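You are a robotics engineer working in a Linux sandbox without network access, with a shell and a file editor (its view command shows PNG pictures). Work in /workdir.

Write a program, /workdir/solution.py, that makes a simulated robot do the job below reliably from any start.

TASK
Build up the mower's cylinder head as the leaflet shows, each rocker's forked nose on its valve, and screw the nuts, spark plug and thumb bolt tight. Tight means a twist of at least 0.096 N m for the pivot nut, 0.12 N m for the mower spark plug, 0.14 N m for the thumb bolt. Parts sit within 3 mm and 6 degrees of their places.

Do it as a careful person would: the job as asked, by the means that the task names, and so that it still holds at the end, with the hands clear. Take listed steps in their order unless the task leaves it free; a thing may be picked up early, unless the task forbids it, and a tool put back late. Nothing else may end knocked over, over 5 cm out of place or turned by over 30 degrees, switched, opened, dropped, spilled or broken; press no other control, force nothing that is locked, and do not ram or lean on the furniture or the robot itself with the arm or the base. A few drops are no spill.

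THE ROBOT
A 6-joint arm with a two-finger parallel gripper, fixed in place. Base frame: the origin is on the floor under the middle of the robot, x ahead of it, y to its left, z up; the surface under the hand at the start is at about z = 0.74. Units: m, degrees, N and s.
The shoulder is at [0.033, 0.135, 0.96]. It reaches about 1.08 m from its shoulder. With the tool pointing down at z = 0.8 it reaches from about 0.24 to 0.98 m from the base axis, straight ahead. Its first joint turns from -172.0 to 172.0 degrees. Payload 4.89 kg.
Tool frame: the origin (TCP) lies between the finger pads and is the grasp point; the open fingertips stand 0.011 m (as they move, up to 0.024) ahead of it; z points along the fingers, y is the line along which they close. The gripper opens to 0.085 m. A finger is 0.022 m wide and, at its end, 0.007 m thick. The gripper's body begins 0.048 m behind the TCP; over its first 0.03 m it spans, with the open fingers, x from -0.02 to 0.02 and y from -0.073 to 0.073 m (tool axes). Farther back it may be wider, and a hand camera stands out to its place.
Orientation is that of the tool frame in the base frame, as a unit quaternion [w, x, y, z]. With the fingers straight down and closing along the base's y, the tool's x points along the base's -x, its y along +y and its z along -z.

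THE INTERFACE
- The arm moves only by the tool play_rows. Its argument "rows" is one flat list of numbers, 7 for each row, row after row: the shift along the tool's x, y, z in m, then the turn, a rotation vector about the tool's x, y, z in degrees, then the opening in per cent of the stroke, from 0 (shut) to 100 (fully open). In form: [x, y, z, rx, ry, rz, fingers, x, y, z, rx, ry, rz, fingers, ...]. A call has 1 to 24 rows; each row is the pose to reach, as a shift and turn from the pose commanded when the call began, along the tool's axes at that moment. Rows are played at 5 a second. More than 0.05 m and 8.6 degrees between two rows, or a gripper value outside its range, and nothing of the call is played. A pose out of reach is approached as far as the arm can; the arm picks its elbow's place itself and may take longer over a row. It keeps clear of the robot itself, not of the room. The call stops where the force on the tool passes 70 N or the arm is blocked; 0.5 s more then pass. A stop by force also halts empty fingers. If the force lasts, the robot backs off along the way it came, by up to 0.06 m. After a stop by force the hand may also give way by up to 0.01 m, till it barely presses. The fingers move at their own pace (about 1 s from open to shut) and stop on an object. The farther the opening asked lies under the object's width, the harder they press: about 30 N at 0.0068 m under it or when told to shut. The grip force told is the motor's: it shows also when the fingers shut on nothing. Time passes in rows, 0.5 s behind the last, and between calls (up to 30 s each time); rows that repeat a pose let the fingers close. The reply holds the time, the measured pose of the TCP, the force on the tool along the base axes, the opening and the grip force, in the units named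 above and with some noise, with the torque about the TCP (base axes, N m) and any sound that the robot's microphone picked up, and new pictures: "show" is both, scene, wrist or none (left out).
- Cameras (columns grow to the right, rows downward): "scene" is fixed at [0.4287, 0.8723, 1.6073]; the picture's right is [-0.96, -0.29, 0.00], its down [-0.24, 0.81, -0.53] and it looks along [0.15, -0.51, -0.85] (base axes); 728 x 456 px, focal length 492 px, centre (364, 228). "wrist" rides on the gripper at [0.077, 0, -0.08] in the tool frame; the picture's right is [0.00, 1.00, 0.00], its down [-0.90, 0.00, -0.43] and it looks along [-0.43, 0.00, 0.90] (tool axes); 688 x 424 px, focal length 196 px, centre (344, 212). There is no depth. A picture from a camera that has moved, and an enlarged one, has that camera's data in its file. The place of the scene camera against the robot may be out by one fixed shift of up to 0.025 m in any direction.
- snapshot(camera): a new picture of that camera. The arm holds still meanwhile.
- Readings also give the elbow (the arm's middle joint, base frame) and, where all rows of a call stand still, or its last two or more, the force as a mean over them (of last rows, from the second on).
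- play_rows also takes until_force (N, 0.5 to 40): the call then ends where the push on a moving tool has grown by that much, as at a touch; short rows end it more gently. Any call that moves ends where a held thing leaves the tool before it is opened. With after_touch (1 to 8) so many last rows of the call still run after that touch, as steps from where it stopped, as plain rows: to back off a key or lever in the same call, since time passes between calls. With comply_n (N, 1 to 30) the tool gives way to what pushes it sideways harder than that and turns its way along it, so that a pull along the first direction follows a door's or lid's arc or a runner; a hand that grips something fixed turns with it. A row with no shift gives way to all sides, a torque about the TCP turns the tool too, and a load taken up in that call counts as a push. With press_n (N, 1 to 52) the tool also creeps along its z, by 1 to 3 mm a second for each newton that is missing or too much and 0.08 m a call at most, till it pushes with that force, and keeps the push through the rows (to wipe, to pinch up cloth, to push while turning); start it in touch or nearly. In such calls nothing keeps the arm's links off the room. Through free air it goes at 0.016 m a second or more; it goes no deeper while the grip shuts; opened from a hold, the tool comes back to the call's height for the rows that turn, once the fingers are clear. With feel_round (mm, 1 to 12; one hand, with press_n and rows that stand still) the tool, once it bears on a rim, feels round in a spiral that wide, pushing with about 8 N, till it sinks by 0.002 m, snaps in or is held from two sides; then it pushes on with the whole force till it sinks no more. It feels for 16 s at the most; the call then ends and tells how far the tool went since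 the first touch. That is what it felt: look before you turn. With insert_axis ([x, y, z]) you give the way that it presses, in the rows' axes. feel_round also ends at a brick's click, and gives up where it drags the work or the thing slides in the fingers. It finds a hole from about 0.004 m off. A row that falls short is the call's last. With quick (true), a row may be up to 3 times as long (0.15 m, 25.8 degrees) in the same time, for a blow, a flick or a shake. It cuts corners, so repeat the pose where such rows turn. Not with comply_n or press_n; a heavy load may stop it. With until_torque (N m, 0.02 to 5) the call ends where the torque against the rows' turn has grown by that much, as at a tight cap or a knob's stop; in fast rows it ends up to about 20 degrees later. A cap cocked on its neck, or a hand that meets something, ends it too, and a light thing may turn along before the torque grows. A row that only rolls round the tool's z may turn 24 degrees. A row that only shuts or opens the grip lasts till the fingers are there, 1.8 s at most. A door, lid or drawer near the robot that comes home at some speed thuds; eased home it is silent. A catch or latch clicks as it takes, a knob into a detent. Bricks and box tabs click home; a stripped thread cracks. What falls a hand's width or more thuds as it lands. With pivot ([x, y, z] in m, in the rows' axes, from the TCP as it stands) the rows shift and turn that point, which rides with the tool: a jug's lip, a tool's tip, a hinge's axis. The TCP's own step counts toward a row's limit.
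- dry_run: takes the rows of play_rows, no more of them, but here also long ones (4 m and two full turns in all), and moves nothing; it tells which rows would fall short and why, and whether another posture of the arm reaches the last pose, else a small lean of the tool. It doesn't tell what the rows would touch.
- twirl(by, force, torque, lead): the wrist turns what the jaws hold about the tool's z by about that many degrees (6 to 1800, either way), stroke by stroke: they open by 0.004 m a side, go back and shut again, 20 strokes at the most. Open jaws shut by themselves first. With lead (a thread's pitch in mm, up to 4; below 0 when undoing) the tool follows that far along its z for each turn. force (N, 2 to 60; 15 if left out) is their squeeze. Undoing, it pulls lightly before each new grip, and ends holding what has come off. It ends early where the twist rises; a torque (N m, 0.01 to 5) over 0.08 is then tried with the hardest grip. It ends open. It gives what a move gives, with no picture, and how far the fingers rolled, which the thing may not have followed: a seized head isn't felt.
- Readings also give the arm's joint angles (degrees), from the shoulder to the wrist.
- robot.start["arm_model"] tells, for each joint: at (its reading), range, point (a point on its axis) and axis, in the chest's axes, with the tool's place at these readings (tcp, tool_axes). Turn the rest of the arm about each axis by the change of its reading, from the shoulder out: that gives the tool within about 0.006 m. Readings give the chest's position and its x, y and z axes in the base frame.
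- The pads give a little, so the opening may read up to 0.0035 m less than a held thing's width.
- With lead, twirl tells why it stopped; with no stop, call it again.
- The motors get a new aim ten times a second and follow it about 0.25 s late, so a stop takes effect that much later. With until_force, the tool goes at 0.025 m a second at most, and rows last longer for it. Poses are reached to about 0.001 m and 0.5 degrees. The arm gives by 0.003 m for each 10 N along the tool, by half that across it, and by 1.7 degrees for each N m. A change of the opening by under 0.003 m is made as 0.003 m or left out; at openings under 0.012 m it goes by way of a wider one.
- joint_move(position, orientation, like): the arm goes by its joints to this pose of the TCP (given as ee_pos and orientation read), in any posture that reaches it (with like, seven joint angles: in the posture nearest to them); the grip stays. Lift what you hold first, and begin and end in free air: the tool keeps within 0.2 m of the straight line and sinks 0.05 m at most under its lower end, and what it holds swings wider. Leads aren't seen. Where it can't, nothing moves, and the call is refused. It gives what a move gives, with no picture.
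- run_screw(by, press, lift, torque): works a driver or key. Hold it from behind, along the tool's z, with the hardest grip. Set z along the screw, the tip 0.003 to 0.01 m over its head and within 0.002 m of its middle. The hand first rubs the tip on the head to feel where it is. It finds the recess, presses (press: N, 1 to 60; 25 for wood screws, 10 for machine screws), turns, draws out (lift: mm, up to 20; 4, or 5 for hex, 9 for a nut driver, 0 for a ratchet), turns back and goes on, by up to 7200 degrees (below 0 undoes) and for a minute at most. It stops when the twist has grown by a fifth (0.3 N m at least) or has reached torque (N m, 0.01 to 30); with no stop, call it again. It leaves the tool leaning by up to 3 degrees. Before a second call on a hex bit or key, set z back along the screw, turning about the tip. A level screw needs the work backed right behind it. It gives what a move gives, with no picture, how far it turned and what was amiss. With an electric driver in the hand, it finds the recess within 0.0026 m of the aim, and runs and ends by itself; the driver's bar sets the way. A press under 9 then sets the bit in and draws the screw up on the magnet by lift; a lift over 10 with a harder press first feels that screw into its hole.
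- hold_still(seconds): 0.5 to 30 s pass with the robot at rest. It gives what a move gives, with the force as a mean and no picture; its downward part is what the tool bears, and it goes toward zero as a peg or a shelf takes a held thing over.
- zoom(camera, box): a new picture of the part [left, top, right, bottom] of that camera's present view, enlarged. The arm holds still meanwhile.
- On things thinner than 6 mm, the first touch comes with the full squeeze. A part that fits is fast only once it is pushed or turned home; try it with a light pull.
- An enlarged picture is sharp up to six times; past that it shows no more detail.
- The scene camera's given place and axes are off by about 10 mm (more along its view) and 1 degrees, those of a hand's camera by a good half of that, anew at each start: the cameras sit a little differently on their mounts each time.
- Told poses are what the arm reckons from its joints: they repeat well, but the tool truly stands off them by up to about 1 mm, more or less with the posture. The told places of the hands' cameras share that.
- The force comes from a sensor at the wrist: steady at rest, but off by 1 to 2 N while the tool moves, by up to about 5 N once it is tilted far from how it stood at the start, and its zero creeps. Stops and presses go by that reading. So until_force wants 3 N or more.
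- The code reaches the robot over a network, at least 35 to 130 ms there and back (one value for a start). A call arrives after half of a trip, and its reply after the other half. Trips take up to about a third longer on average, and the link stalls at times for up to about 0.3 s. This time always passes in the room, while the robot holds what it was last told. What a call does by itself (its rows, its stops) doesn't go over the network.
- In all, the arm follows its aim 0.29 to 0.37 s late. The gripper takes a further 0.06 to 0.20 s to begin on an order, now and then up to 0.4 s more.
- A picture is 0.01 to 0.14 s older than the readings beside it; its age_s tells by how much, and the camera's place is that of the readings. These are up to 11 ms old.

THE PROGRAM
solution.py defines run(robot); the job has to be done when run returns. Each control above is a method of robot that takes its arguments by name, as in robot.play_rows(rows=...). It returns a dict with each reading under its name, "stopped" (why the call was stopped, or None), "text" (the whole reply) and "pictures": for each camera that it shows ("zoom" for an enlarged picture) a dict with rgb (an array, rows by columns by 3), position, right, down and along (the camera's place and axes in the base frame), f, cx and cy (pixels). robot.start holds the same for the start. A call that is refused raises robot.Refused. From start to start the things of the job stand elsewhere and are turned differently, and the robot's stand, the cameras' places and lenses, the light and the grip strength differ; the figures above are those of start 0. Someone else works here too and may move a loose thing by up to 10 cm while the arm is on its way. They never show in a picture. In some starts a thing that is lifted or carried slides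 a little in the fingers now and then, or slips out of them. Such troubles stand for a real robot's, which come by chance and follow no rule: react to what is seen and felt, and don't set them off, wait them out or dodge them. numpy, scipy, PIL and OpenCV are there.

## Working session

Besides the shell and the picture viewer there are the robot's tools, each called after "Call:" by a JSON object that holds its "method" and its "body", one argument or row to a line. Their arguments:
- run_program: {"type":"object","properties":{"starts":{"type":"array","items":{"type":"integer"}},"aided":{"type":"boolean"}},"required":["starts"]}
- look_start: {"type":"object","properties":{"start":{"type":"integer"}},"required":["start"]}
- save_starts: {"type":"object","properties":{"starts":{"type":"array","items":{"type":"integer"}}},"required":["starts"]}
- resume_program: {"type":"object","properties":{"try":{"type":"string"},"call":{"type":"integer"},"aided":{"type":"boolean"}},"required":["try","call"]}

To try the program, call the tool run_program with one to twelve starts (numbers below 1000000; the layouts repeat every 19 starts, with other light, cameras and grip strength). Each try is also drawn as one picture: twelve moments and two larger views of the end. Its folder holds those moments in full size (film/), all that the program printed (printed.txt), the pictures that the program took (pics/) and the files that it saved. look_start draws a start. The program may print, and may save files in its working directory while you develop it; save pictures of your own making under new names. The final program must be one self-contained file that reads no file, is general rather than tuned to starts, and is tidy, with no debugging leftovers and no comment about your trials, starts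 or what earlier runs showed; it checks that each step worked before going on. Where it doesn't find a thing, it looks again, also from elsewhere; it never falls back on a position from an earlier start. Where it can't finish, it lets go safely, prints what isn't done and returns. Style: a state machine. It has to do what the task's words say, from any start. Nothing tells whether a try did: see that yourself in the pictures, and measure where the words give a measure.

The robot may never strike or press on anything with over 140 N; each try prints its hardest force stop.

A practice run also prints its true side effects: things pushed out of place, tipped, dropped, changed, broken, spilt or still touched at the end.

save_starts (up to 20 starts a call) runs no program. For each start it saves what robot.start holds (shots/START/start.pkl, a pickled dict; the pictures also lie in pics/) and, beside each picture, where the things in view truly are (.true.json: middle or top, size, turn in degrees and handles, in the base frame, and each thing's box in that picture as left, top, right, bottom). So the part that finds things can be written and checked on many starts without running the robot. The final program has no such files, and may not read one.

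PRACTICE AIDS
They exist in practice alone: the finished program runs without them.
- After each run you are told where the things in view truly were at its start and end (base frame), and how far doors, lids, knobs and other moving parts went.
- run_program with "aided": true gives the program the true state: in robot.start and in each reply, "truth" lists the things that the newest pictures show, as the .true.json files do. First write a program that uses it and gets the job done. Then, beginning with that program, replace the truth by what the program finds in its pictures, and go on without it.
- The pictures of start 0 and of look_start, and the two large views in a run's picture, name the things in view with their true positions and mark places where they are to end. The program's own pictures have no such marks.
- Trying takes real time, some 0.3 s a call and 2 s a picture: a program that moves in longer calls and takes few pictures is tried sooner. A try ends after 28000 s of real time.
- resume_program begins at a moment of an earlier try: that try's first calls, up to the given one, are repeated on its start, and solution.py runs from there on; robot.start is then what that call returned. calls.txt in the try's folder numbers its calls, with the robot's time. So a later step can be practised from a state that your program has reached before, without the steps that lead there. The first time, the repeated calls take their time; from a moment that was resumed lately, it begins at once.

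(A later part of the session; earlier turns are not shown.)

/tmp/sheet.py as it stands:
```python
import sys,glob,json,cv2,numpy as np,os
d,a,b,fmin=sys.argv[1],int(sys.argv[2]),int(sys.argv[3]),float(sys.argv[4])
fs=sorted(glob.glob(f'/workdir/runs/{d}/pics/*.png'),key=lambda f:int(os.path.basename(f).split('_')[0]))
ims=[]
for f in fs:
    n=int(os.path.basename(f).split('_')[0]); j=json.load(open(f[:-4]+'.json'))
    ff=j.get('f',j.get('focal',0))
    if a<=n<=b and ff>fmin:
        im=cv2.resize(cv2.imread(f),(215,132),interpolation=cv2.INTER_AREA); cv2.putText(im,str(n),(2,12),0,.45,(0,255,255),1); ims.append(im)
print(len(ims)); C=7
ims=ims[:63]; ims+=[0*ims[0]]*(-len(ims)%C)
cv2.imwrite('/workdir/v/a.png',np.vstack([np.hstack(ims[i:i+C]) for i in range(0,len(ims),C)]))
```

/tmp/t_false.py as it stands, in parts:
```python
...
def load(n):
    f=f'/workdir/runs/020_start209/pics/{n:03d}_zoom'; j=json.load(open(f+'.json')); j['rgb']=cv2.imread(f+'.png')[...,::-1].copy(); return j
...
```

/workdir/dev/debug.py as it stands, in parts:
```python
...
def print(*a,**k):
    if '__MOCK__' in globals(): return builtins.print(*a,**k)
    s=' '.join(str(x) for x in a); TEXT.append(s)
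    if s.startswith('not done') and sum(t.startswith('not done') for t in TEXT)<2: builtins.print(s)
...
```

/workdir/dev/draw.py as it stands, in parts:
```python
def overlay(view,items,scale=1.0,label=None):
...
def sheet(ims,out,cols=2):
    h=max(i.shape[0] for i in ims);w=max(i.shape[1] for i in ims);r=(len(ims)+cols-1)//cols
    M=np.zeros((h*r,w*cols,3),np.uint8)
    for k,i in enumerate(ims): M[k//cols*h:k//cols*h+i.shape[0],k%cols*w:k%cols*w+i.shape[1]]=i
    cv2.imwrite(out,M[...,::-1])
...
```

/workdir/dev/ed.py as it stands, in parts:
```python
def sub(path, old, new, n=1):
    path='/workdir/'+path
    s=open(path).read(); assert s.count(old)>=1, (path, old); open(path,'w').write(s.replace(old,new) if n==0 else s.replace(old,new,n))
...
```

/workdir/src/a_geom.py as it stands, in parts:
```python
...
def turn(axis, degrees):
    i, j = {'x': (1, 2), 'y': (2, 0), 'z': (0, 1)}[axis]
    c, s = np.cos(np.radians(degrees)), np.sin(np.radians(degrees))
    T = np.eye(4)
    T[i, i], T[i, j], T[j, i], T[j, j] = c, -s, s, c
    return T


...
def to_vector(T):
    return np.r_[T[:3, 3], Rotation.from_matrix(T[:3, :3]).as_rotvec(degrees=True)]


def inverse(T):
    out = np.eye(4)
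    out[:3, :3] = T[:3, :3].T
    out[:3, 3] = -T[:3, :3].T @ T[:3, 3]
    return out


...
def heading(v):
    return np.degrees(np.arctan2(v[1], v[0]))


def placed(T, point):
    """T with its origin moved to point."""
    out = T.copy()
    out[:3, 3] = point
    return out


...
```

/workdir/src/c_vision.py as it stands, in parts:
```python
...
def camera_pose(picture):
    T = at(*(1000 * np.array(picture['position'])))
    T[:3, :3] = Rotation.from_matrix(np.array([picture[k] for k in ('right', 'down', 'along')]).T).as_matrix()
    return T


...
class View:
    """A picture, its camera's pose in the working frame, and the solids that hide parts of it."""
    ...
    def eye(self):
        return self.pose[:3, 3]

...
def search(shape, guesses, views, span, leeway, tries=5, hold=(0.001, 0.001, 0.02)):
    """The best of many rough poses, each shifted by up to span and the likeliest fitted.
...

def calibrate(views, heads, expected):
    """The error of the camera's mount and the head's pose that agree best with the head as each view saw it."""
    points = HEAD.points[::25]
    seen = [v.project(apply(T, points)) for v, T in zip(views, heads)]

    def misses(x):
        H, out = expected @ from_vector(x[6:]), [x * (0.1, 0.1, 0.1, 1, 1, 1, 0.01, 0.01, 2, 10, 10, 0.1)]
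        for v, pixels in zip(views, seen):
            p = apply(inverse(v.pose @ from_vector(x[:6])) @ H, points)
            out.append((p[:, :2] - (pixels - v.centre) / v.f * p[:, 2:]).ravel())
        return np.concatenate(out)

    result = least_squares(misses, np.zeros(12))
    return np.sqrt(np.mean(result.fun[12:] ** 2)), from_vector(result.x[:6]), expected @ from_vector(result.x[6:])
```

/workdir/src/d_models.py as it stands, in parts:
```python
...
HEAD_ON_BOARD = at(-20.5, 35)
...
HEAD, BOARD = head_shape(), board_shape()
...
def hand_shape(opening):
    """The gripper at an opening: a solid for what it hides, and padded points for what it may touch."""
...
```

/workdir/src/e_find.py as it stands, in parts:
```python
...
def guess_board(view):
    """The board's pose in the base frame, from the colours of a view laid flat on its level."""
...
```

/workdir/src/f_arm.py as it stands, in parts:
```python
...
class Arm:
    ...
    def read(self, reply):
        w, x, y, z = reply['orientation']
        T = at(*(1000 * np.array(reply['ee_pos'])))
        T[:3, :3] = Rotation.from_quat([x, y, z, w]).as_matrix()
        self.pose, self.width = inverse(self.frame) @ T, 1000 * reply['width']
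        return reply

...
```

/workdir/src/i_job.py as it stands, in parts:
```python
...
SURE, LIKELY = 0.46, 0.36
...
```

View /workdir/runs/025_start323/film.png

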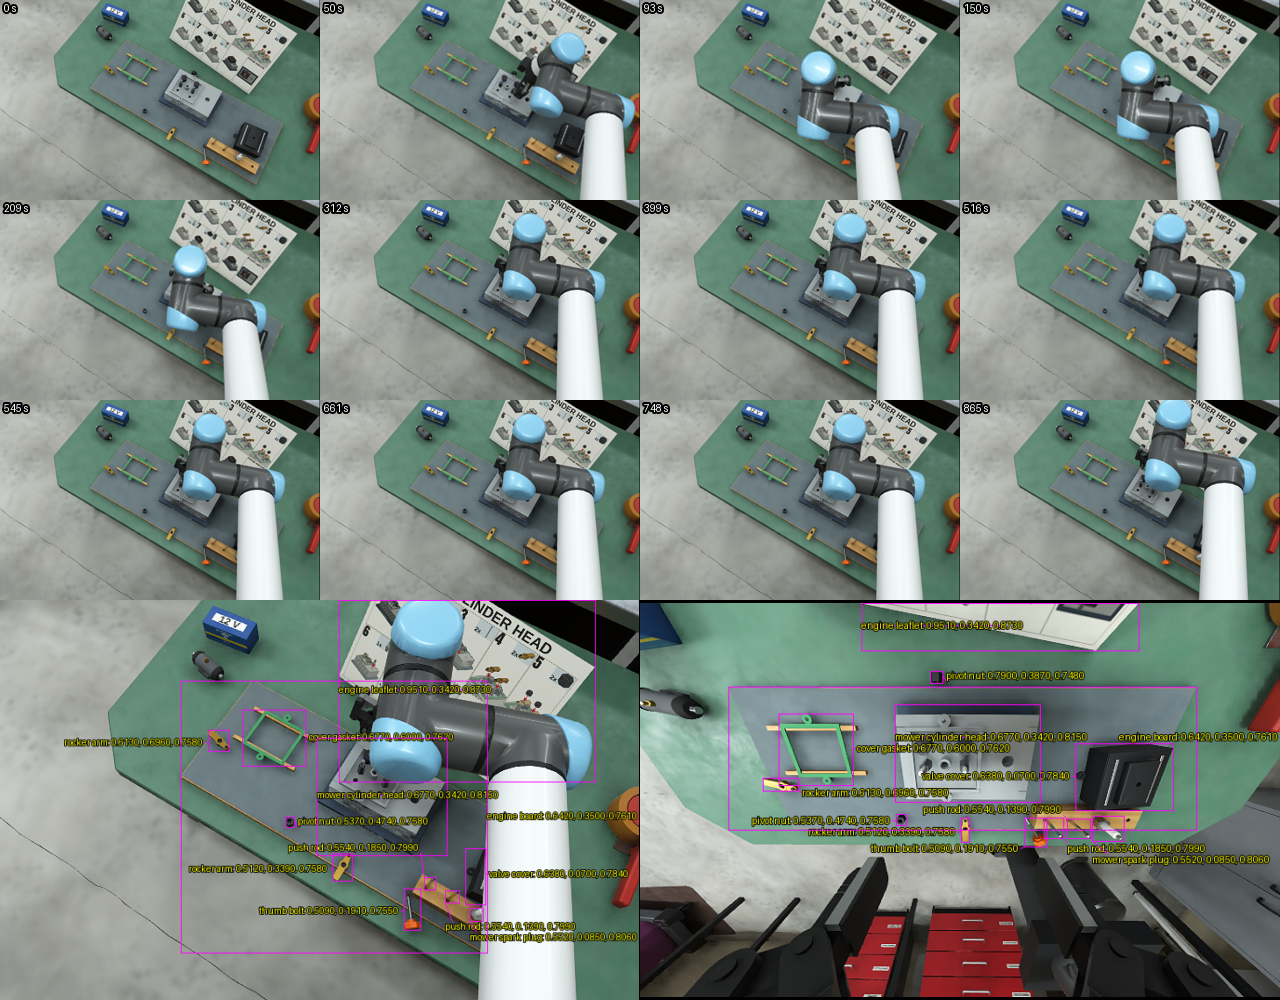

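```bash
cd /workdir && cat src/c_vision.py | sed -n 1,206p; cat src/f_arm.py
```

```text
# ---------------------------------------------------------------- pictures and edge fitting

def camera_pose(picture):
    T = at(*(1000 * np.array(picture['position'])))
    T[:3, :3] = Rotation.from_matrix(np.array([picture[k] for k in ('right', 'down', 'along')]).T).as_matrix()
    return T


def gradients(rgb):
    """The softened picture, its gradient tensor with its brightness, and the level of its grain."""
    soft = cv2.GaussianBlur(rgb, (0, 0), 0.9)
    gx, gy = [cv2.Sobel(soft, cv2.CV_32F, *order) / 8 for order in ((1, 0), (0, 1))]
    tensor = np.dstack([(gx * gx).mean(2), (gx * gy).mean(2), (gy * gy).mean(2)])
    grain = float(np.sqrt(np.percentile(tensor[::3, ::3, 0] + tensor[::3, ::3, 2], 40)))
    return soft, np.dstack([cv2.GaussianBlur(tensor, (0, 0), 0.6), soft.mean(2)]), grain


class View:
    """A picture, its camera's pose in the working frame, and the solids that hide parts of it."""

    def __init__(self, picture, pose, screens=()):
        self.rgb, self.pose, self.screens = np.asarray(picture['rgb']), pose, list(screens)
        self.f, self.centre = picture['f'], np.array([picture['cx'], picture['cy']]) - 0.5
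        self.size, self.earlier = np.array(self.rgb.shape[1::-1]), None
        self.soft, self.slopes, self.grain = gradients(self.rgb.astype(np.float32))

    @property
    def eye(self):
        return self.pose[:3, 3]

    def without(self, shape):
        """The same view with one solid no longer hiding anything."""
        view = copy.copy(self)
        view.screens = [screen for screen in self.screens if screen[0] is not shape]
        return view

    def seen_from(self, T):
        """The same view with T as the origin of its frame."""
        view = copy.copy(self)
        view.pose = inverse(T) @ self.pose
        view.screens = [(shape, inverse(T) @ pose, margin) for shape, pose, margin in self.screens]
        return view

    def project(self, points):
        p = apply(inverse(self.pose), points)
        return self.f * p[..., :2] / np.maximum(p[..., 2:], 1.0) + self.centre

    def ray(self, pixel):
        return unit((pixel - self.centre) / self.f @ self.pose[:3, :2].T + self.pose[:3, 2])

    def within(self, pixels, border=3):
        return np.all((pixels > border) & (pixels < self.size - 1 - border), axis=-1)

    def sample(self, image, pixels):
        pixels = np.asarray(pixels, np.float32)
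        grid = pixels if pixels.ndim == 3 else pixels[None]
        values = cv2.remap(image, grid[..., 0], grid[..., 1], cv2.INTER_LINEAR, borderMode=cv2.BORDER_REPLICATE)
        return values if pixels.ndim == 3 else values[0]

    def unhidden(self, points):
        clear = self.within(self.project(points))
        for shape, T, margin in self.screens:
            if clear.any():
                local = inverse(T)
                clear[clear] = ~shape.hides(apply(local, points[clear]), apply(local, self.eye), margin)
        return clear

    def outlined(self, things):
        """The pixels on and about some things."""
        mask = np.zeros(self.rgb.shape[:2], np.uint8)
        for thing in things:
            for piece in thing.shape.pieces:
                cv2.fillConvexPoly(mask, cv2.convexHull(np.int32(self.project(apply(thing.pose, piece.corners)))), 1)
        return cv2.dilate(mask, np.ones((15, 15)))

    def showing(self, shape, T):
        index = shape.showing(apply(inverse(T), self.eye))
        return index[self.unhidden(apply(T, shape.points[index]))]

    def nearest_edges(self, pixels, normals, spread):
        """For each pixel, the offset along its normal to the likeliest edge, and the trust in it."""
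        steps = np.arange(-np.ceil(2.2 * spread) - 1, np.ceil(2.2 * spread) + 2)
        s = self.sample(self.slopes, pixels[:, None] + steps[:, None] * normals[:, None])
        nx, ny = normals[:, :1], normals[:, 1:]
        energy = np.sqrt(np.maximum((s[..., 0] - s[..., 2]) * (nx * nx - ny * ny) + 4 * s[..., 1] * nx * ny, 0))
        before, here, after = energy[:, :-2], energy[:, 1:-1], energy[:, 2:]
        offset = steps[1:-1] + 0.5 * (before - after) / np.minimum(before - 2 * here + after, -1e-6)
        faint = 2.0 * self.grain + 0.012 * s[:, 1:-1, 3] + 0.2
        trust = here ** 2 / (here ** 2 + faint ** 2) * ((here >= before) & (here > after))
        trust *= np.exp(-0.5 * np.minimum((offset / spread) ** 2, 50))
        best = np.arange(len(pixels)), trust.argmax(1)
        return np.clip(offset[best], steps[0], steps[-1]), trust[best]


def edge_equations(shape, T, view, index, reach):
    """Offsets to the picture's edges, with their slopes against the solid's pose."""
    world = apply(T, shape.points[index])
    to_camera = inverse(view.pose)
    p, t = apply(to_camera, world), shape.tangents[index] @ (to_camera @ T)[:3, :3].T
    flat = p[:, :2] / p[:, 2:]
    along = t[:, :2] - flat * t[:, 2:]
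    normals = unit(np.c_[-along[:, 1], along[:, 0]])
    spread = max(1.2, reach * view.f / np.median(p[:, 2]))
    offset, trust = view.nearest_edges(view.f * flat + view.centre, normals, spread)
    slope = view.f / p[:, 2:] * np.c_[normals, -(normals * flat).sum(1)] @ to_camera[:3, :3]
    slope = np.c_[slope, np.radians(np.cross(world - apply(T, shape.middle), slope))]
    return offset, trust, np.minimum(norm(along) * 1.5, 1), slope, np.full(len(index), spread)


def evidence(shape, T, views):
    """The share of a solid's edges that the pictures show just where they belong."""
    found, total = 0.0, 3.0
    for v in views:
        index = v.showing(shape, T)
        if len(index) > 3:
            _, trust, weight, _, _ = edge_equations(shape, T, v, index, 0.0)
            found, total = found + trust @ weight, total + weight.sum()
    return found / total


def fit(shape, guess, views, leeway, reach=2.0):
    """Move a solid until its edges lie on the pictures' edges.

    leeway is the expected error of the guess (3 shifts, 3 turns), reach the distance in mm at
    which edges are first sought.  Returns the share of the edges that was found, and the pose.
    """
    stiffness, pivot = 1 / np.array(leeway, float) ** 2, at(*apply(guess, shape.middle))
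    x, T, score = np.zeros(6), guess, 0.0
    for k, now in enumerate([reach * 0.62 ** k for k in range(20) if reach * 0.62 ** k > 0.13] + [0.0] * 3):
        if k % 3 == 0:
            seen = [(v, v.showing(shape, T)) for v in views]
        parts = [edge_equations(shape, T, v, index, now) for v, index in seen if len(index) > 8]
        if not parts:
            return 0.0, guess
        offset, trust, weight, slope, spread = map(np.concatenate, zip(*parts))
        score, step = float(trust @ weight / (weight.sum() + 3)), np.zeros(6)
        for _ in range(3):
            w = trust * weight / (spread ** 2 + 4 * (offset - slope @ step) ** 2)
            step = np.linalg.solve(slope.T * w @ slope + np.diag(stiffness), slope.T @ (w * offset) - stiffness * x)
        x += step
        T = pivot @ from_vector(x) @ inverse(pivot) @ guess
    return score, T


class EdgeField:
    """A coarse map of the edge directions about a point, to try many poses of a solid against."""

    def __init__(self, view, shape, point, cell, span):
        self.view, self.shape = view, shape
        per_mm = view.f / max(apply(inverse(view.pose), point)[2], 20)
        self.scale = min(1.0, 1 / (cell * per_mm))
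        small = cv2.resize(view.rgb.astype(np.float32), None, fx=self.scale, fy=self.scale, interpolation=cv2.INTER_AREA)
        _, slopes, grain = gradients(small)
        xx, xy, yy, light = np.moveaxis(slopes, -1, 0)
        doubled = xx - yy + 2j * xy
        steps = int(np.ceil(span * per_mm * self.scale))
        self.border = 2 * steps + 2
        self.field = np.pad(doubled / (abs(doubled) + (grain + 0.03 * light + 0.5) ** 2), self.border)
        self.shifts = np.array(list(itertools.product(range(-steps, steps + 1), repeat=2)))
        self.shifts = self.shifts[norm(self.shifts) <= steps + 0.5]
        self.margin = steps + 1

    def match(self, T, screened):
        """How well the solid matches when shifted at best, and the ray through its middle then."""
        view, shape = self.view, self.shape
        index = view.showing(shape, T) if screened else []
        if len(index) < 20:
            index = shape.showing(apply(inverse(T), view.eye))
        index = index[::1 + len(index) // 300]
        pixels = view.project(apply(T, shape.points[index]))
        along = (view.project(apply(T, shape.points[index] + shape.tangents[index])) - pixels) @ (1, 1j)
        cells = np.round((pixels + 0.5) * self.scale - 0.5).astype(int) + self.border
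        cells = np.clip(cells, self.margin, np.array(self.field.shape[::-1]) - 1 - self.margin)
        stride = (1, self.field.shape[1])
        weights = abs(along) / (abs(along).max() + 1e-9)
        values = self.field.ravel()[(self.shifts @ stride)[:, None] + cells @ stride]
        scores = (values @ (-weights * np.exp(-2j * np.angle(along))).astype(np.complex64)).real / weights.sum() ** 0.8
        best = scores.argmax()
        return scores[best], view.ray(view.project(apply(T, shape.middle)) + self.shifts[best] / self.scale)


LEVEL = (0.001, 0.001, 1000)


def search(shape, guesses, views, span, leeway, tries=5, hold=(0.001, 0.001, 0.02)):
    """The best of many rough poses, each shifted by up to span and the likeliest fitted.

    hold tells how strongly the shift is held back along each axis; LEVEL keeps the height.
    """
    cell = min(max(shape.radius / 30, 0.55), shape.radius / 25, 2.0)
    fields = [EdgeField(v, shape, apply(guesses[0], shape.middle), cell, span) for v in views]
    ranked, hold = [], np.diag(hold)
    for T in guesses:
        scores, rays = zip(*[field.match(T, span < 12 and len(guesses) < 25) for field in fields])
        across = [np.eye(3) - np.outer(ray, ray) for ray in rays]
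        middle = apply(T, shape.middle)
        moved = np.linalg.solve(sum(across) + hold, sum(A @ v.eye for A, v in zip(across, views)) + hold @ middle)
        miss = max(norm(A @ (moved - v.eye)) for A, v in zip(across, views))
        ranked.append((sum(scores) * (1 - 0.05 * max(0, miss / cell - 1.5)), at(*(moved - middle)) @ T))
    ranked.sort(key=lambda entry: -entry[0])
    fits = [fit(shape, T, views, leeway, min(2.2 * cell, span)) for _, T in ranked[:tries]]
    return max(fits, key=lambda result: result[0])




# ---------------------------------------------------------------- the arm's controls

class Trouble(Exception):
    """A step did not go as planned."""


def between(start, goal, shift=40.0, degrees=7.5):
    """Poses on the straight way to a goal, the start left out."""
    v = to_vector(inverse(start) @ goal)
    n = int(np.ceil(max(norm(v[:3]) / shift, norm(v[3:]) / degrees, 1)))
    return [start @ from_vector(v * k / n) for k in range(1, n + 1)]


class Arm:
    """Moves, grips and pictures, with all poses in the working frame."""

    def __init__(self, robot):
        self.robot, self.kinematics = robot, Kinematics(robot.start)
        self.frame, self.camera_error, self.opening = np.eye(4), np.eye(4), FULL_OPENING
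        self.read(robot.start)
        self.aim = self.pose
        self.lens = robot.start['pictures']['wrist']
        self.told_mounts = [inverse(self.pose) @ camera_pose(self.lens)]

    def read(self, reply):
        w, x, y, z = reply['orientation']
        T = at(*(1000 * np.array(reply['ee_pos'])))
        T[:3, :3] = Rotation.from_quat([x, y, z, w]).as_matrix()
        self.pose, self.width = inverse(self.frame) @ T, 1000 * reply['width']
        return reply

    def shift_frame(self, T):
        """Make T the origin of the working frame."""
        self.frame, self.pose, self.aim = self.frame @ T, inverse(T) @ self.pose, inverse(T) @ self.aim

    @property
    def told_mount(self):
        """The camera's pose on the tool as the robot tells it, with the rounding evened out."""
        first = self.told_mounts[0]
        return first @ from_vector(np.mean([to_vector(inverse(first) @ T) for T in self.told_mounts], 0))

    @property
    def mount(self):
        return self.told_mounts[0] @ self.camera_error

    def joints(self, T, margin=3.0):
        return self.kinematics.joints(self.frame @ T, margin)

    def frames(self, q):
        return [inverse(self.frame) @ T for T in self.kinematics.frames(q)]

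    def play(self, poses, **options):
        """Go through the poses; False where the call was stopped on the way."""
        for k in range(0, len(poses), 20):
            part = poses[k:k + 20]
            rows = [np.r_[to_vector(inverse(self.aim) @ T) / [1e3, 1e3, 1e3, 1, 1, 1], self.opening / FULL_OPENING * 100]
                    for T in part]
            reply = self.read(self.robot.play_rows(rows=np.concatenate(rows).tolist(), **options))
            note_reply(reply)
            if reply['stopped'] or 'out of reach' in reply['text']:
                self.aim = self.pose
                return False
            self.aim = part[-1]
        return True

    def line(self, goal, shift=40.0, **options):
        return self.play(between(self.aim, goal, shift) + [goal], **options)

    def settle(self, goal):
        """Come to a pose as exactly as the arm can, by aiming off by what it missed."""
        self.line(goal)
        for _ in range(3):
            miss = (goal[:3, 3] - self.pose[:3, 3]) * (1, 1, 0)
            if norm(miss) < 0.3:
                break
            self.line(at(*(0.7 * miss)) @ self.aim)

    def grip(self, opening):
        self.opening = float(np.clip(opening, 0, FULL_OPENING))
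        self.play([self.aim])

    def twirl(self, thread):
        """Turn a screw down stroke by stroke: whether its twist was reached, and how far it was turned."""
        reply = self.read(self.robot.twirl(by=1800, force=15, torque=thread.torque, lead=thread.lead))
        self.aim, self.opening = self.pose, self.width
        note('twirl', {k: v for k, v in reply.items() if k in ('stopped', 'fingers rolled', 'strokes', 'heard', 'time')})
        return 'torque asked' in (reply['stopped'] or ''), reply.get('fingers rolled', 0.0)

    def picture(self, point=None, zoom=1.0):
        """A picture of the hand's camera, enlarged about a point, and the camera's pose."""
        size, centre = np.array(self.lens['rgb'].shape[1::-1]), np.array([self.lens['cx'], self.lens['cy']])
        if zoom <= 1:
            picture = self.robot.snapshot(camera='wrist')['pictures']['wrist']
        else:
            p, half = apply(inverse(self.pose @ self.mount), point), size / zoom / 2
            middle = np.clip(centre + self.lens['f'] * p[:2] / max(p[2], 1), half, size - half)
            picture = self.robot.zoom(camera='wrist', box=np.r_[middle - half, middle + half].tolist())['pictures']['zoom']
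        told = inverse(self.frame) @ camera_pose(picture)
        pose = told @ inverse(self.told_mount)
        if norm(pose[:3, 3] - self.pose[:3, 3]) < 1.0:
            self.told_mounts.append(inverse(self.pose) @ told)
        self.pose = pose
        return picture, told @ self.camera_error
```

```bash
cd /workdir && ls dev; cat runs/025_start323/pics/006_zoom.json; echo; cat dev/lib.py | head -60; python3 /tmp/sheet.py 025_start323 2 50 100
```

```text
arm0.py
base.py
cal.pkl
crop.py
data.py
debug.py
draw.py
e1.py
e2.py
e3.py
e4.py
ed.py
final_v1.py
final_v2.py
final_v3.py
lib.py
m_fing.py
m_head.py
m_head2.py
m_parts.py
mock.py
n.sh
old_drag.txt
p2c.py
pfit.py
pm.sh
show.py
state.py
sum.py
t_board.py
t_cal.py
t_check.py
t_close.py
t_cover.py
t_feet.py
t_find.py
t_first.py
t_layouts.py
t_lead.py
t_mock.py
t_mock0.py
t_plan.py
t_rim.py
t_rod.py
t_rod2.py
t_rod3.py
t_survey.py
t_travel.py
x1.py
x2.py
{"position": [0.5577, 0.3519, 1.0254], "right": [-0.0009, 1.0, 0.0026], "down": [0.7598, -0.0011, 0.6502], "along": [0.6502, 0.0027, -0.7598], "f": 442.1, "cx": 343.7, "cy": 270.1, "age_s": 0.028}
import os
os.environ.update(OMP_NUM_THREADS="1",OPENBLAS_NUM_THREADS="1")
import glob,pickle,sys,time,json
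for _f in sorted(glob.glob('/workdir/src/[a-z]_*.py')): exec(compile(open(_f).read(),_f,'exec'))
np.set_printoptions(precision=2,suppress=True,linewidth=200)
exec(open('/workdir/dev/draw.py').read())
__MOCK__=True
cv2.setNumThreads(1)
20
```

```bash
cd /workdir && cat dev/draw.py | head -40; cat dev/t_cal.py | head -50; cat > dev/replay.py <<'EOF'
"""Stand-in robot that follows the rows kinematically and hands back a finished try's pictures in order."""
exec(open('/workdir/dev/lib.py').read())
def load_pic(f):
    j=json.load(open(f[:-4]+'.json')); j['rgb']=cv2.imread(f)[...,::-1].copy(); return j
def pics_of(run):
    fs=sorted(glob.glob(f'/workdir/runs/{run}/pics/*.png'),key=lambda f:(int(os.path.basename(f).split('_')[0]),f))
    return fs
EOF
cat runs/025_start323/pics/000_wrist.json
```

```text
def overlay(view,items,scale=1.0,label=None):
    im=cv2.resize(np.ascontiguousarray(view.rgb),None,fx=scale,fy=scale,interpolation=cv2.INTER_CUBIC if scale>=1 else cv2.INTER_AREA)
    im=(255*(im/255.)**0.7).astype(np.uint8)
    for (shape,T),col in zip(items,itertools.cycle([(255,0,0),(0,255,255),(255,0,255),(255,255,0)])):
        i=view.showing(shape,T)
        for u in (view.project(apply(T,shape.points[i]))+0.5)*scale-0.5:
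            cv2.circle(im,tuple(int(round(x*16)) for x in u),10,col,-1,cv2.LINE_AA,4)
    if label: cv2.putText(im,label,(3,14),0,0.45,(255,255,0),1)
    return im
def sheet(ims,out,cols=2):
    h=max(i.shape[0] for i in ims);w=max(i.shape[1] for i in ims);r=(len(ims)+cols-1)//cols
    M=np.zeros((h*r,w*cols,3),np.uint8)
    for k,i in enumerate(ims): M[k//cols*h:k//cols*h+i.shape[0],k%cols*w:k%cols*w+i.shape[1]]=i
    cv2.imwrite(out,M[...,::-1])
def plot(curves,label='',W=220,H=130,xr=(-16,16)):
    im=np.full((H,W,3),255,np.uint8); cv2.rectangle(im,(0,0),(W-1,H-1),(0,0,0)); X=lambda x:(np.asarray(x)-xr[0])/(xr[1]-xr[0])*W
    cv2.line(im,(int(X(0)),0),(int(X(0)),H),(200,200,200)); cv2.line(im,(0,H//2),(W,H//2),(200,200,200))
    for (x,y),c in zip(curves,[(0,160,0),(0,0,255),(255,0,0),(0,0,0)]): cv2.polylines(im,[np.c_[X(x),H*(1-np.asarray(y))].astype(np.int32)],False,c,1,cv2.LINE_AA)
    cv2.putText(im,label,(3,12),0,.4,(0,0,0),1); return im
exec(open('/workdir/dev/lib.py').read())
from scipy.optimize import least_squares
for s in (19,30,34,32,20):
    L=pickle.load(open(f'/workdir/runs/010_start{s}/log.pkl','rb')); T=L[[l['tag'] for l in L].index('truth')]
    X=[];Cs=[]
    for l in L[1:5]:
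        v=View(l['pic'],l['C'],[(hand_shape(85)[0],l['pose'],1)])
        H,sc,_=max((fit(HEAD,at(x,y)@T['H'],[v],(15,15,15,2,2,2),7) for x in(-8,0,8) for y in(-8,0,8)),key=lambda r:r[1]); print('  ',round(sc,2),to_vector(inverse(T['H'])@H))
        X.append(inverse(l['C'])@H); Cs.append(l['C'])
    f=lambda p:np.concatenate([to_vector(inverse(T['H']@from_vector(p[6:]))@C@from_vector(p[:6])@x)*(1,1,1,1.5,1.5,1.5) for C,x in zip(Cs,X)]+[p[:6]*(.02,.02,.02,.2,.2,.2)])
    r=least_squares(f,np.zeros(12)); print(s,'D',r.x[:6],'H',r.x[6:]); print(r.fun[:24].reshape(4,6))
{"position": [0.0104, 0.4228, 1.2063], "right": [-0.0018, 1.0, 0.0006], "down": [0.9019, 0.0014, 0.4319], "along": [0.4319, 0.0012, -0.9019], "f": 196.4, "cx": 344.0, "cy": 212.0, "age_s": 0.035}
```

View /workdir/v/a.png

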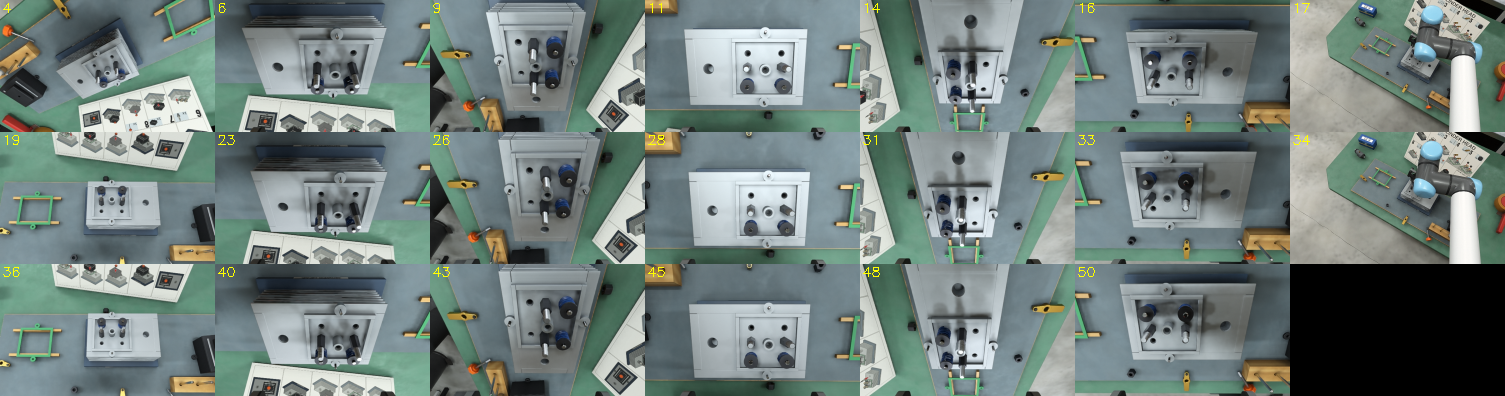

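```bash
cd /workdir && grep -n "def guess_board" -A42 src/e_find.py; grep -n "HEAD_ON_BOARD =\|BOARD_HEIGHT\b.*=" src/*.py; cat > dev/t_cal2.py <<'EOF'
exec(open('/workdir/dev/replay.py').read())
run=sys.argv[1]; fs=pics_of(run)
w=load_pic([f for f in fs if '000_wrist' in f][0])
MOUNT=np.eye(4); MOUNT[:3,3]=(77,0,-80); MOUNT[:3,:3]=Rotation.from_matrix(np.array([(0,1,0),(-.9019,0,-.4319),(-.4319,0,.9019)]).T).as_matrix()
fs=[f for f in fs if '000_' not in f]
def seek(head,view,span):
    guesses=[head@turn('z',yaw) for yaw in np.linspace(-1,1,2*int(span/20)+3)*span/9]
    return search(HEAD,guesses,[view],span,(10,10,10,1.5,1.5,3),2)
ims=[]
for r in range(int(sys.argv[2])):
    P=[load_pic(f) for f in fs[7*r:7*r+7]]
    sc,F=guess_board(View(P[0],camera_pose(P[0]))); print('board',round(sc,2),F[:3,3],heading(F[:3,0]))
    def V(p):
        C=inverse(F)@camera_pose(p); return View(p,C,[(hand_shape(85)[0],C@inverse(MOUNT),.8)])
    score,T=seek(HEAD_ON_BOARD,V(P[1]),70); print(' far',round(score,2),to_vector(inverse(HEAD_ON_BOARD)@T))
    head=placed(turn('z',heading(T[:3,0])),(*T[:2,3],0)); views=[];heads=[]
    for p in P[2:]:
        v=V(p); score,T=seek(head,v,28); print('  ',round(score,2),to_vector(inverse(head)@T)); ims.append(overlay(v,[(HEAD,T)],.45,f'{score:.2f}'))
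        if score>SURE: views.append(v); heads.append(T)
    if len(views)>2:
        m,e,T=calibrate(views,heads,head); print(' miss',round(m,2),to_vector(e),to_vector(inverse(head)@T))
sheet(ims,'/workdir/v/a.png',5)
EOF
timeout 300 python3 dev/t_cal2.py 025_start323 3
```

```text
11:def guess_board(view):
12-    """The board's pose in the base frame, from the colours of a view laid flat on its level."""
13-    cell, half = 6.0, 200
14-    axis = (np.arange(2 * half) - half) * cell
15-    ground = np.stack([*np.meshgrid(axis, axis), np.full((2 * half, 2 * half), BOARD_HEIGHT)], -1)
16-    pixels = view.project(ground)
17-    colours = view.sample(tints(view.soft), pixels)
18-    seen = view.unhidden(ground.reshape(-1, 3)).reshape(ground.shape[:2])
19-    green = (np.clip((colours[..., 0] - 0.1) / 0.08, -1, 1) * (colours[..., 1] < 0.2) - (colours[..., 1] >= 0.2)) * seen
20-    wood = np.clip((colours[..., 1] - 0.3) / 0.3, 0, 1) * seen
21-    near = np.stack(np.meshgrid(axis[half - 80:half + 81], axis[half - 80:half + 81]), -1)
22-    best = (-np.inf, None)
23-    for yaw in range(0, 360, 3):
24-        x, y = np.abs(np.moveaxis(near @ turn('z', yaw)[:2, :2], -1, 0))
25-        rack = np.all(np.abs(near @ turn('z', yaw)[:2, :2] - (246, RACK_Y)) < (105, 30), -1)
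26-        board = (x < 370) & (y < 135)
27-        rim = (x < 410) & (y < 175) & ~board
28-        score = cv2.filter2D(green.astype(np.float32), -1, np.float32(rim / rim.sum() - board / board.sum()))
29-        score += cv2.filter2D(wood.astype(np.float32), -1, np.float32(rack / rack.sum()))
30-        score[ground[..., :2] @ turn('z', yaw)[:2, 1] < 250] = -np.inf
31-        spot = np.unravel_index(score.argmax(), score.shape)
32-        if score[spot] > best[0]:
33-            best = score[spot], at(*ground[spot]) @ turn('z', yaw)
34-    return best
35-
36-
37-def leaflet_feet(views, board):
38-    """How far back the bare, green table shows behind the board, in each of the STRIPS."""
39-    x, y = np.meshgrid(np.arange(STRIPS[0], STRIPS[-1], 4.0), np.arange(NEAREST_FOOT, FARTHEST_FOOT, 2.0))
40-    ground = apply(board.pose, np.stack([x, y, np.full_like(x, TABLE_Z)], -1))
41-    seen, bare, feet = np.zeros(x.shape, bool), np.zeros(x.shape, bool), []
42-    for v in views:
43-        shown, colours = v.unhidden(ground.reshape(-1, 3)).reshape(x.shape), v.sample(tints(v.soft), v.project(ground))
44-        seen, bare = seen | shown, bare | shown & (colours[..., 0] > 0.1) & (colours[..., 1] < 0.2)
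45-    for left, right in zip(STRIPS, STRIPS[1:]):
46-        strip = (x[0] > left - 16) & (x[0] < right + 16)
47-        is_taken = ((seen & ~bare)[:, strip].sum(1) > 2) | (seen[:, strip].mean(1) < 0.4)
48-        feet.append(max(NEAREST_FOOT, y[is_taken, 0].min(initial=FARTHEST_FOOT) - 4))
49-    return feet
50-
51-
52-def novelty(view):
53-    """How surely each pixel differs from an earlier picture taken from the same place, or else from its surroundings."""
src/d_models.py:8:TABLE_Z, BOARD_HEIGHT = -12.0, 752.0
src/d_models.py:9:HEAD_ON_BOARD = at(-20.5, 35)
board 2.25 [642. 372. 752.] -90.00000000000001
 far 0.65 [20.24  3.48 15.79  0.76  0.31  0.33]
   0.46 [ 2.22 -2.3  12.34  0.08 -0.48 -0.23]
   0.29 [19.33 -4.85 -1.   -1.26 -3.36 -0.84]
   0.74 [ 0.77  4.4  12.87  0.23  0.44 -0.3 ]
   0.52 [ 7.12 -4.68 12.51  0.02 -2.74 -0.33]
   0.7 [ 5.12 -7.1  14.16 -0.07 -0.44 -0.19]
 miss 0.62 [  1.07 -11.98  11.63  -0.59  -0.78   1.01] [ 3.69 -2.75 -1.73  0.11 -0.45 -1.47]
board 1.51 [642. 378. 752.] -90.00000000000001
 far 0.71 [ 31.36 -12.05   9.83  -0.03   0.09  -0.04]
   0.36 [-1.67 16.64  9.82 -0.74 -1.18 -0.18]
   0.28 [ 7.21 20.19  4.32  1.84 -0.61  0.36]
   0.75 [-4.2  20.45 12.93  0.54  0.42  0.04]
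   0.53 [ 1.39  9.25 12.11 -0.75 -2.58  0.58]
   0.32 [-6.73  0.93  2.19 -2.63  1.92  1.09]
board 1.41 [642. 378. 752.] -90.00000000000001
 far 0.7 [ 31.49 -12.34   9.67  -0.1    0.05  -0.01]
   0.4 [-2.08 17.24 10.41 -0.13 -1.01 -0.18]
   0.28 [ 8.87 19.71  4.18  1.31 -1.63  0.24]
   0.74 [-4.61 20.76 12.95  0.48  0.46  0.02]
   0.53 [ 1.4   9.67 12.41 -0.71 -2.53  0.6 ]
   0.71 [-0.1   8.88 13.96 -0.1  -0.37  0.13]
 miss 0.58 [  0.22 -12.4   12.98  -0.59  -0.51  -0.  ] [-1.71 12.56 -2.7   0.03 -0.33  0.04]
```

View /workdir/v/a.png

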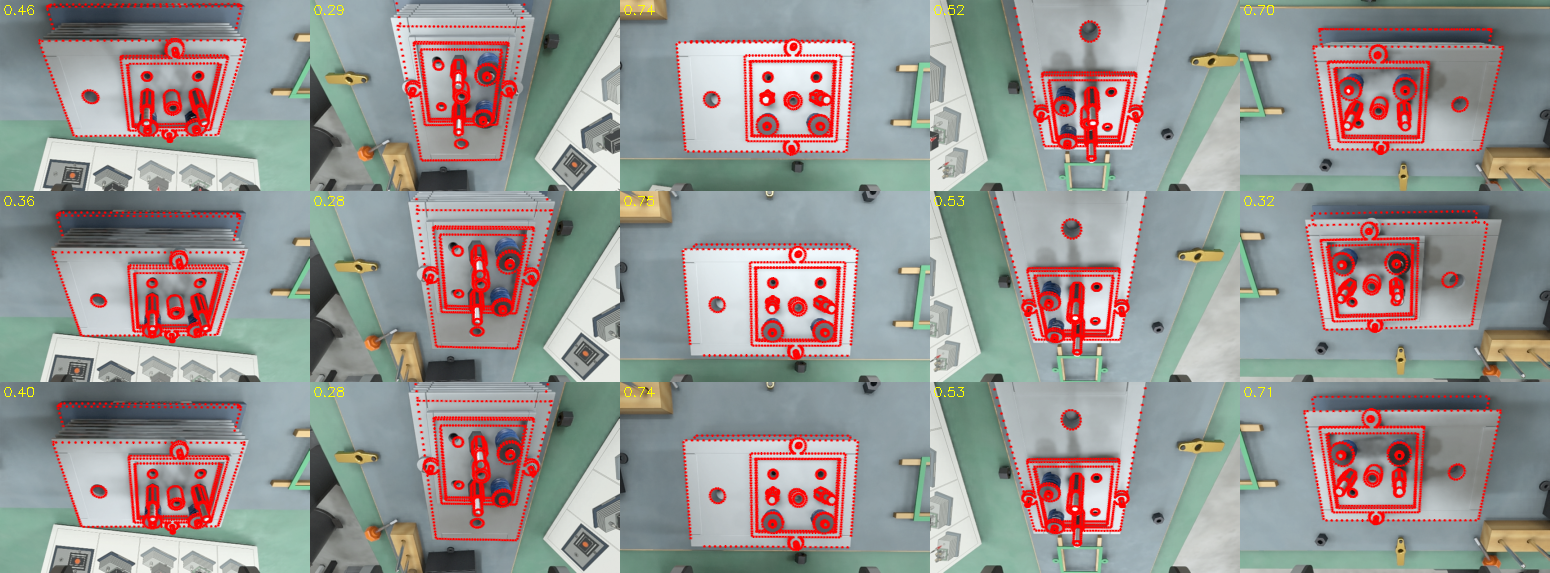

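```bash
cd /workdir && cat dev/ed.py && python3 - <<'EOF'
exec(open('dev/ed.py').read())
sub('src/c_vision.py','''def calibrate(views, heads, expected):
''','''def agreement(views, heads, expected):
''') if False else None
EOF
grep -n "SURE\|LIKELY" src/[a-h]_*.py | head; ls runs | tr '\n' ' '
```

```text
def sub(path, old, new, n=1):
    path='/workdir/'+path
    s=open(path).read(); assert s.count(old)>=1, (path, old); open(path,'w').write(s.replace(old,new) if n==0 else s.replace(old,new,n))
def cut(path, a, b, new):
    """replace from the start of a up to (not including) b"""
    path='/workdir/'+path
    s=open(path).read(); i=s.index(a); j=s.index(b,i+1) if b else len(s); open(path,'w').write(s[:i]+new+s[j:])
002_start0 003_start2 004_start1 005_start1 006_start0 006_start1 008_start2 009_start1 009_start3 009_start7 009_start8 010_start19 010_start20 010_start22 010_start24 010_start26 010_start27 010_start30 010_start31 010_start32 010_start34 011_start21 012_start21 012_start38 012_start39 012_start41 013_start57 013_start58 013_start61 013_start62 013_start63 013_start64 013_start65 013_start66 014_start57 014_start58 014_start59 014_start60 014_start66 014_start67 014_start68 014_start69 015_start70 015_start71 015_start72 015_start73 015_start74 015_start75 015_start83 015_start88 016_start100 016_start104 016_start107 016_start90 016_start93 016_start95 017_start109 017_start112 017_start119 017_start123 018_start109 019_start109 020_start200 020_start201 020_start202 020_start203 020_start204 020_start205 020_start206 020_start207 020_start208 020_start209 021_start209 022_start228 022_start229 022_start230 022_start231 022_start232 022_start233 022_start234 022_start235 022_start236 022_start237 023_start235 024_start233 025_start312 025_start313 025_start314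 025_start315 025_start316 025_start317 025_start318 025_start319 025_start320 025_start321 025_start322 025_start323 
```

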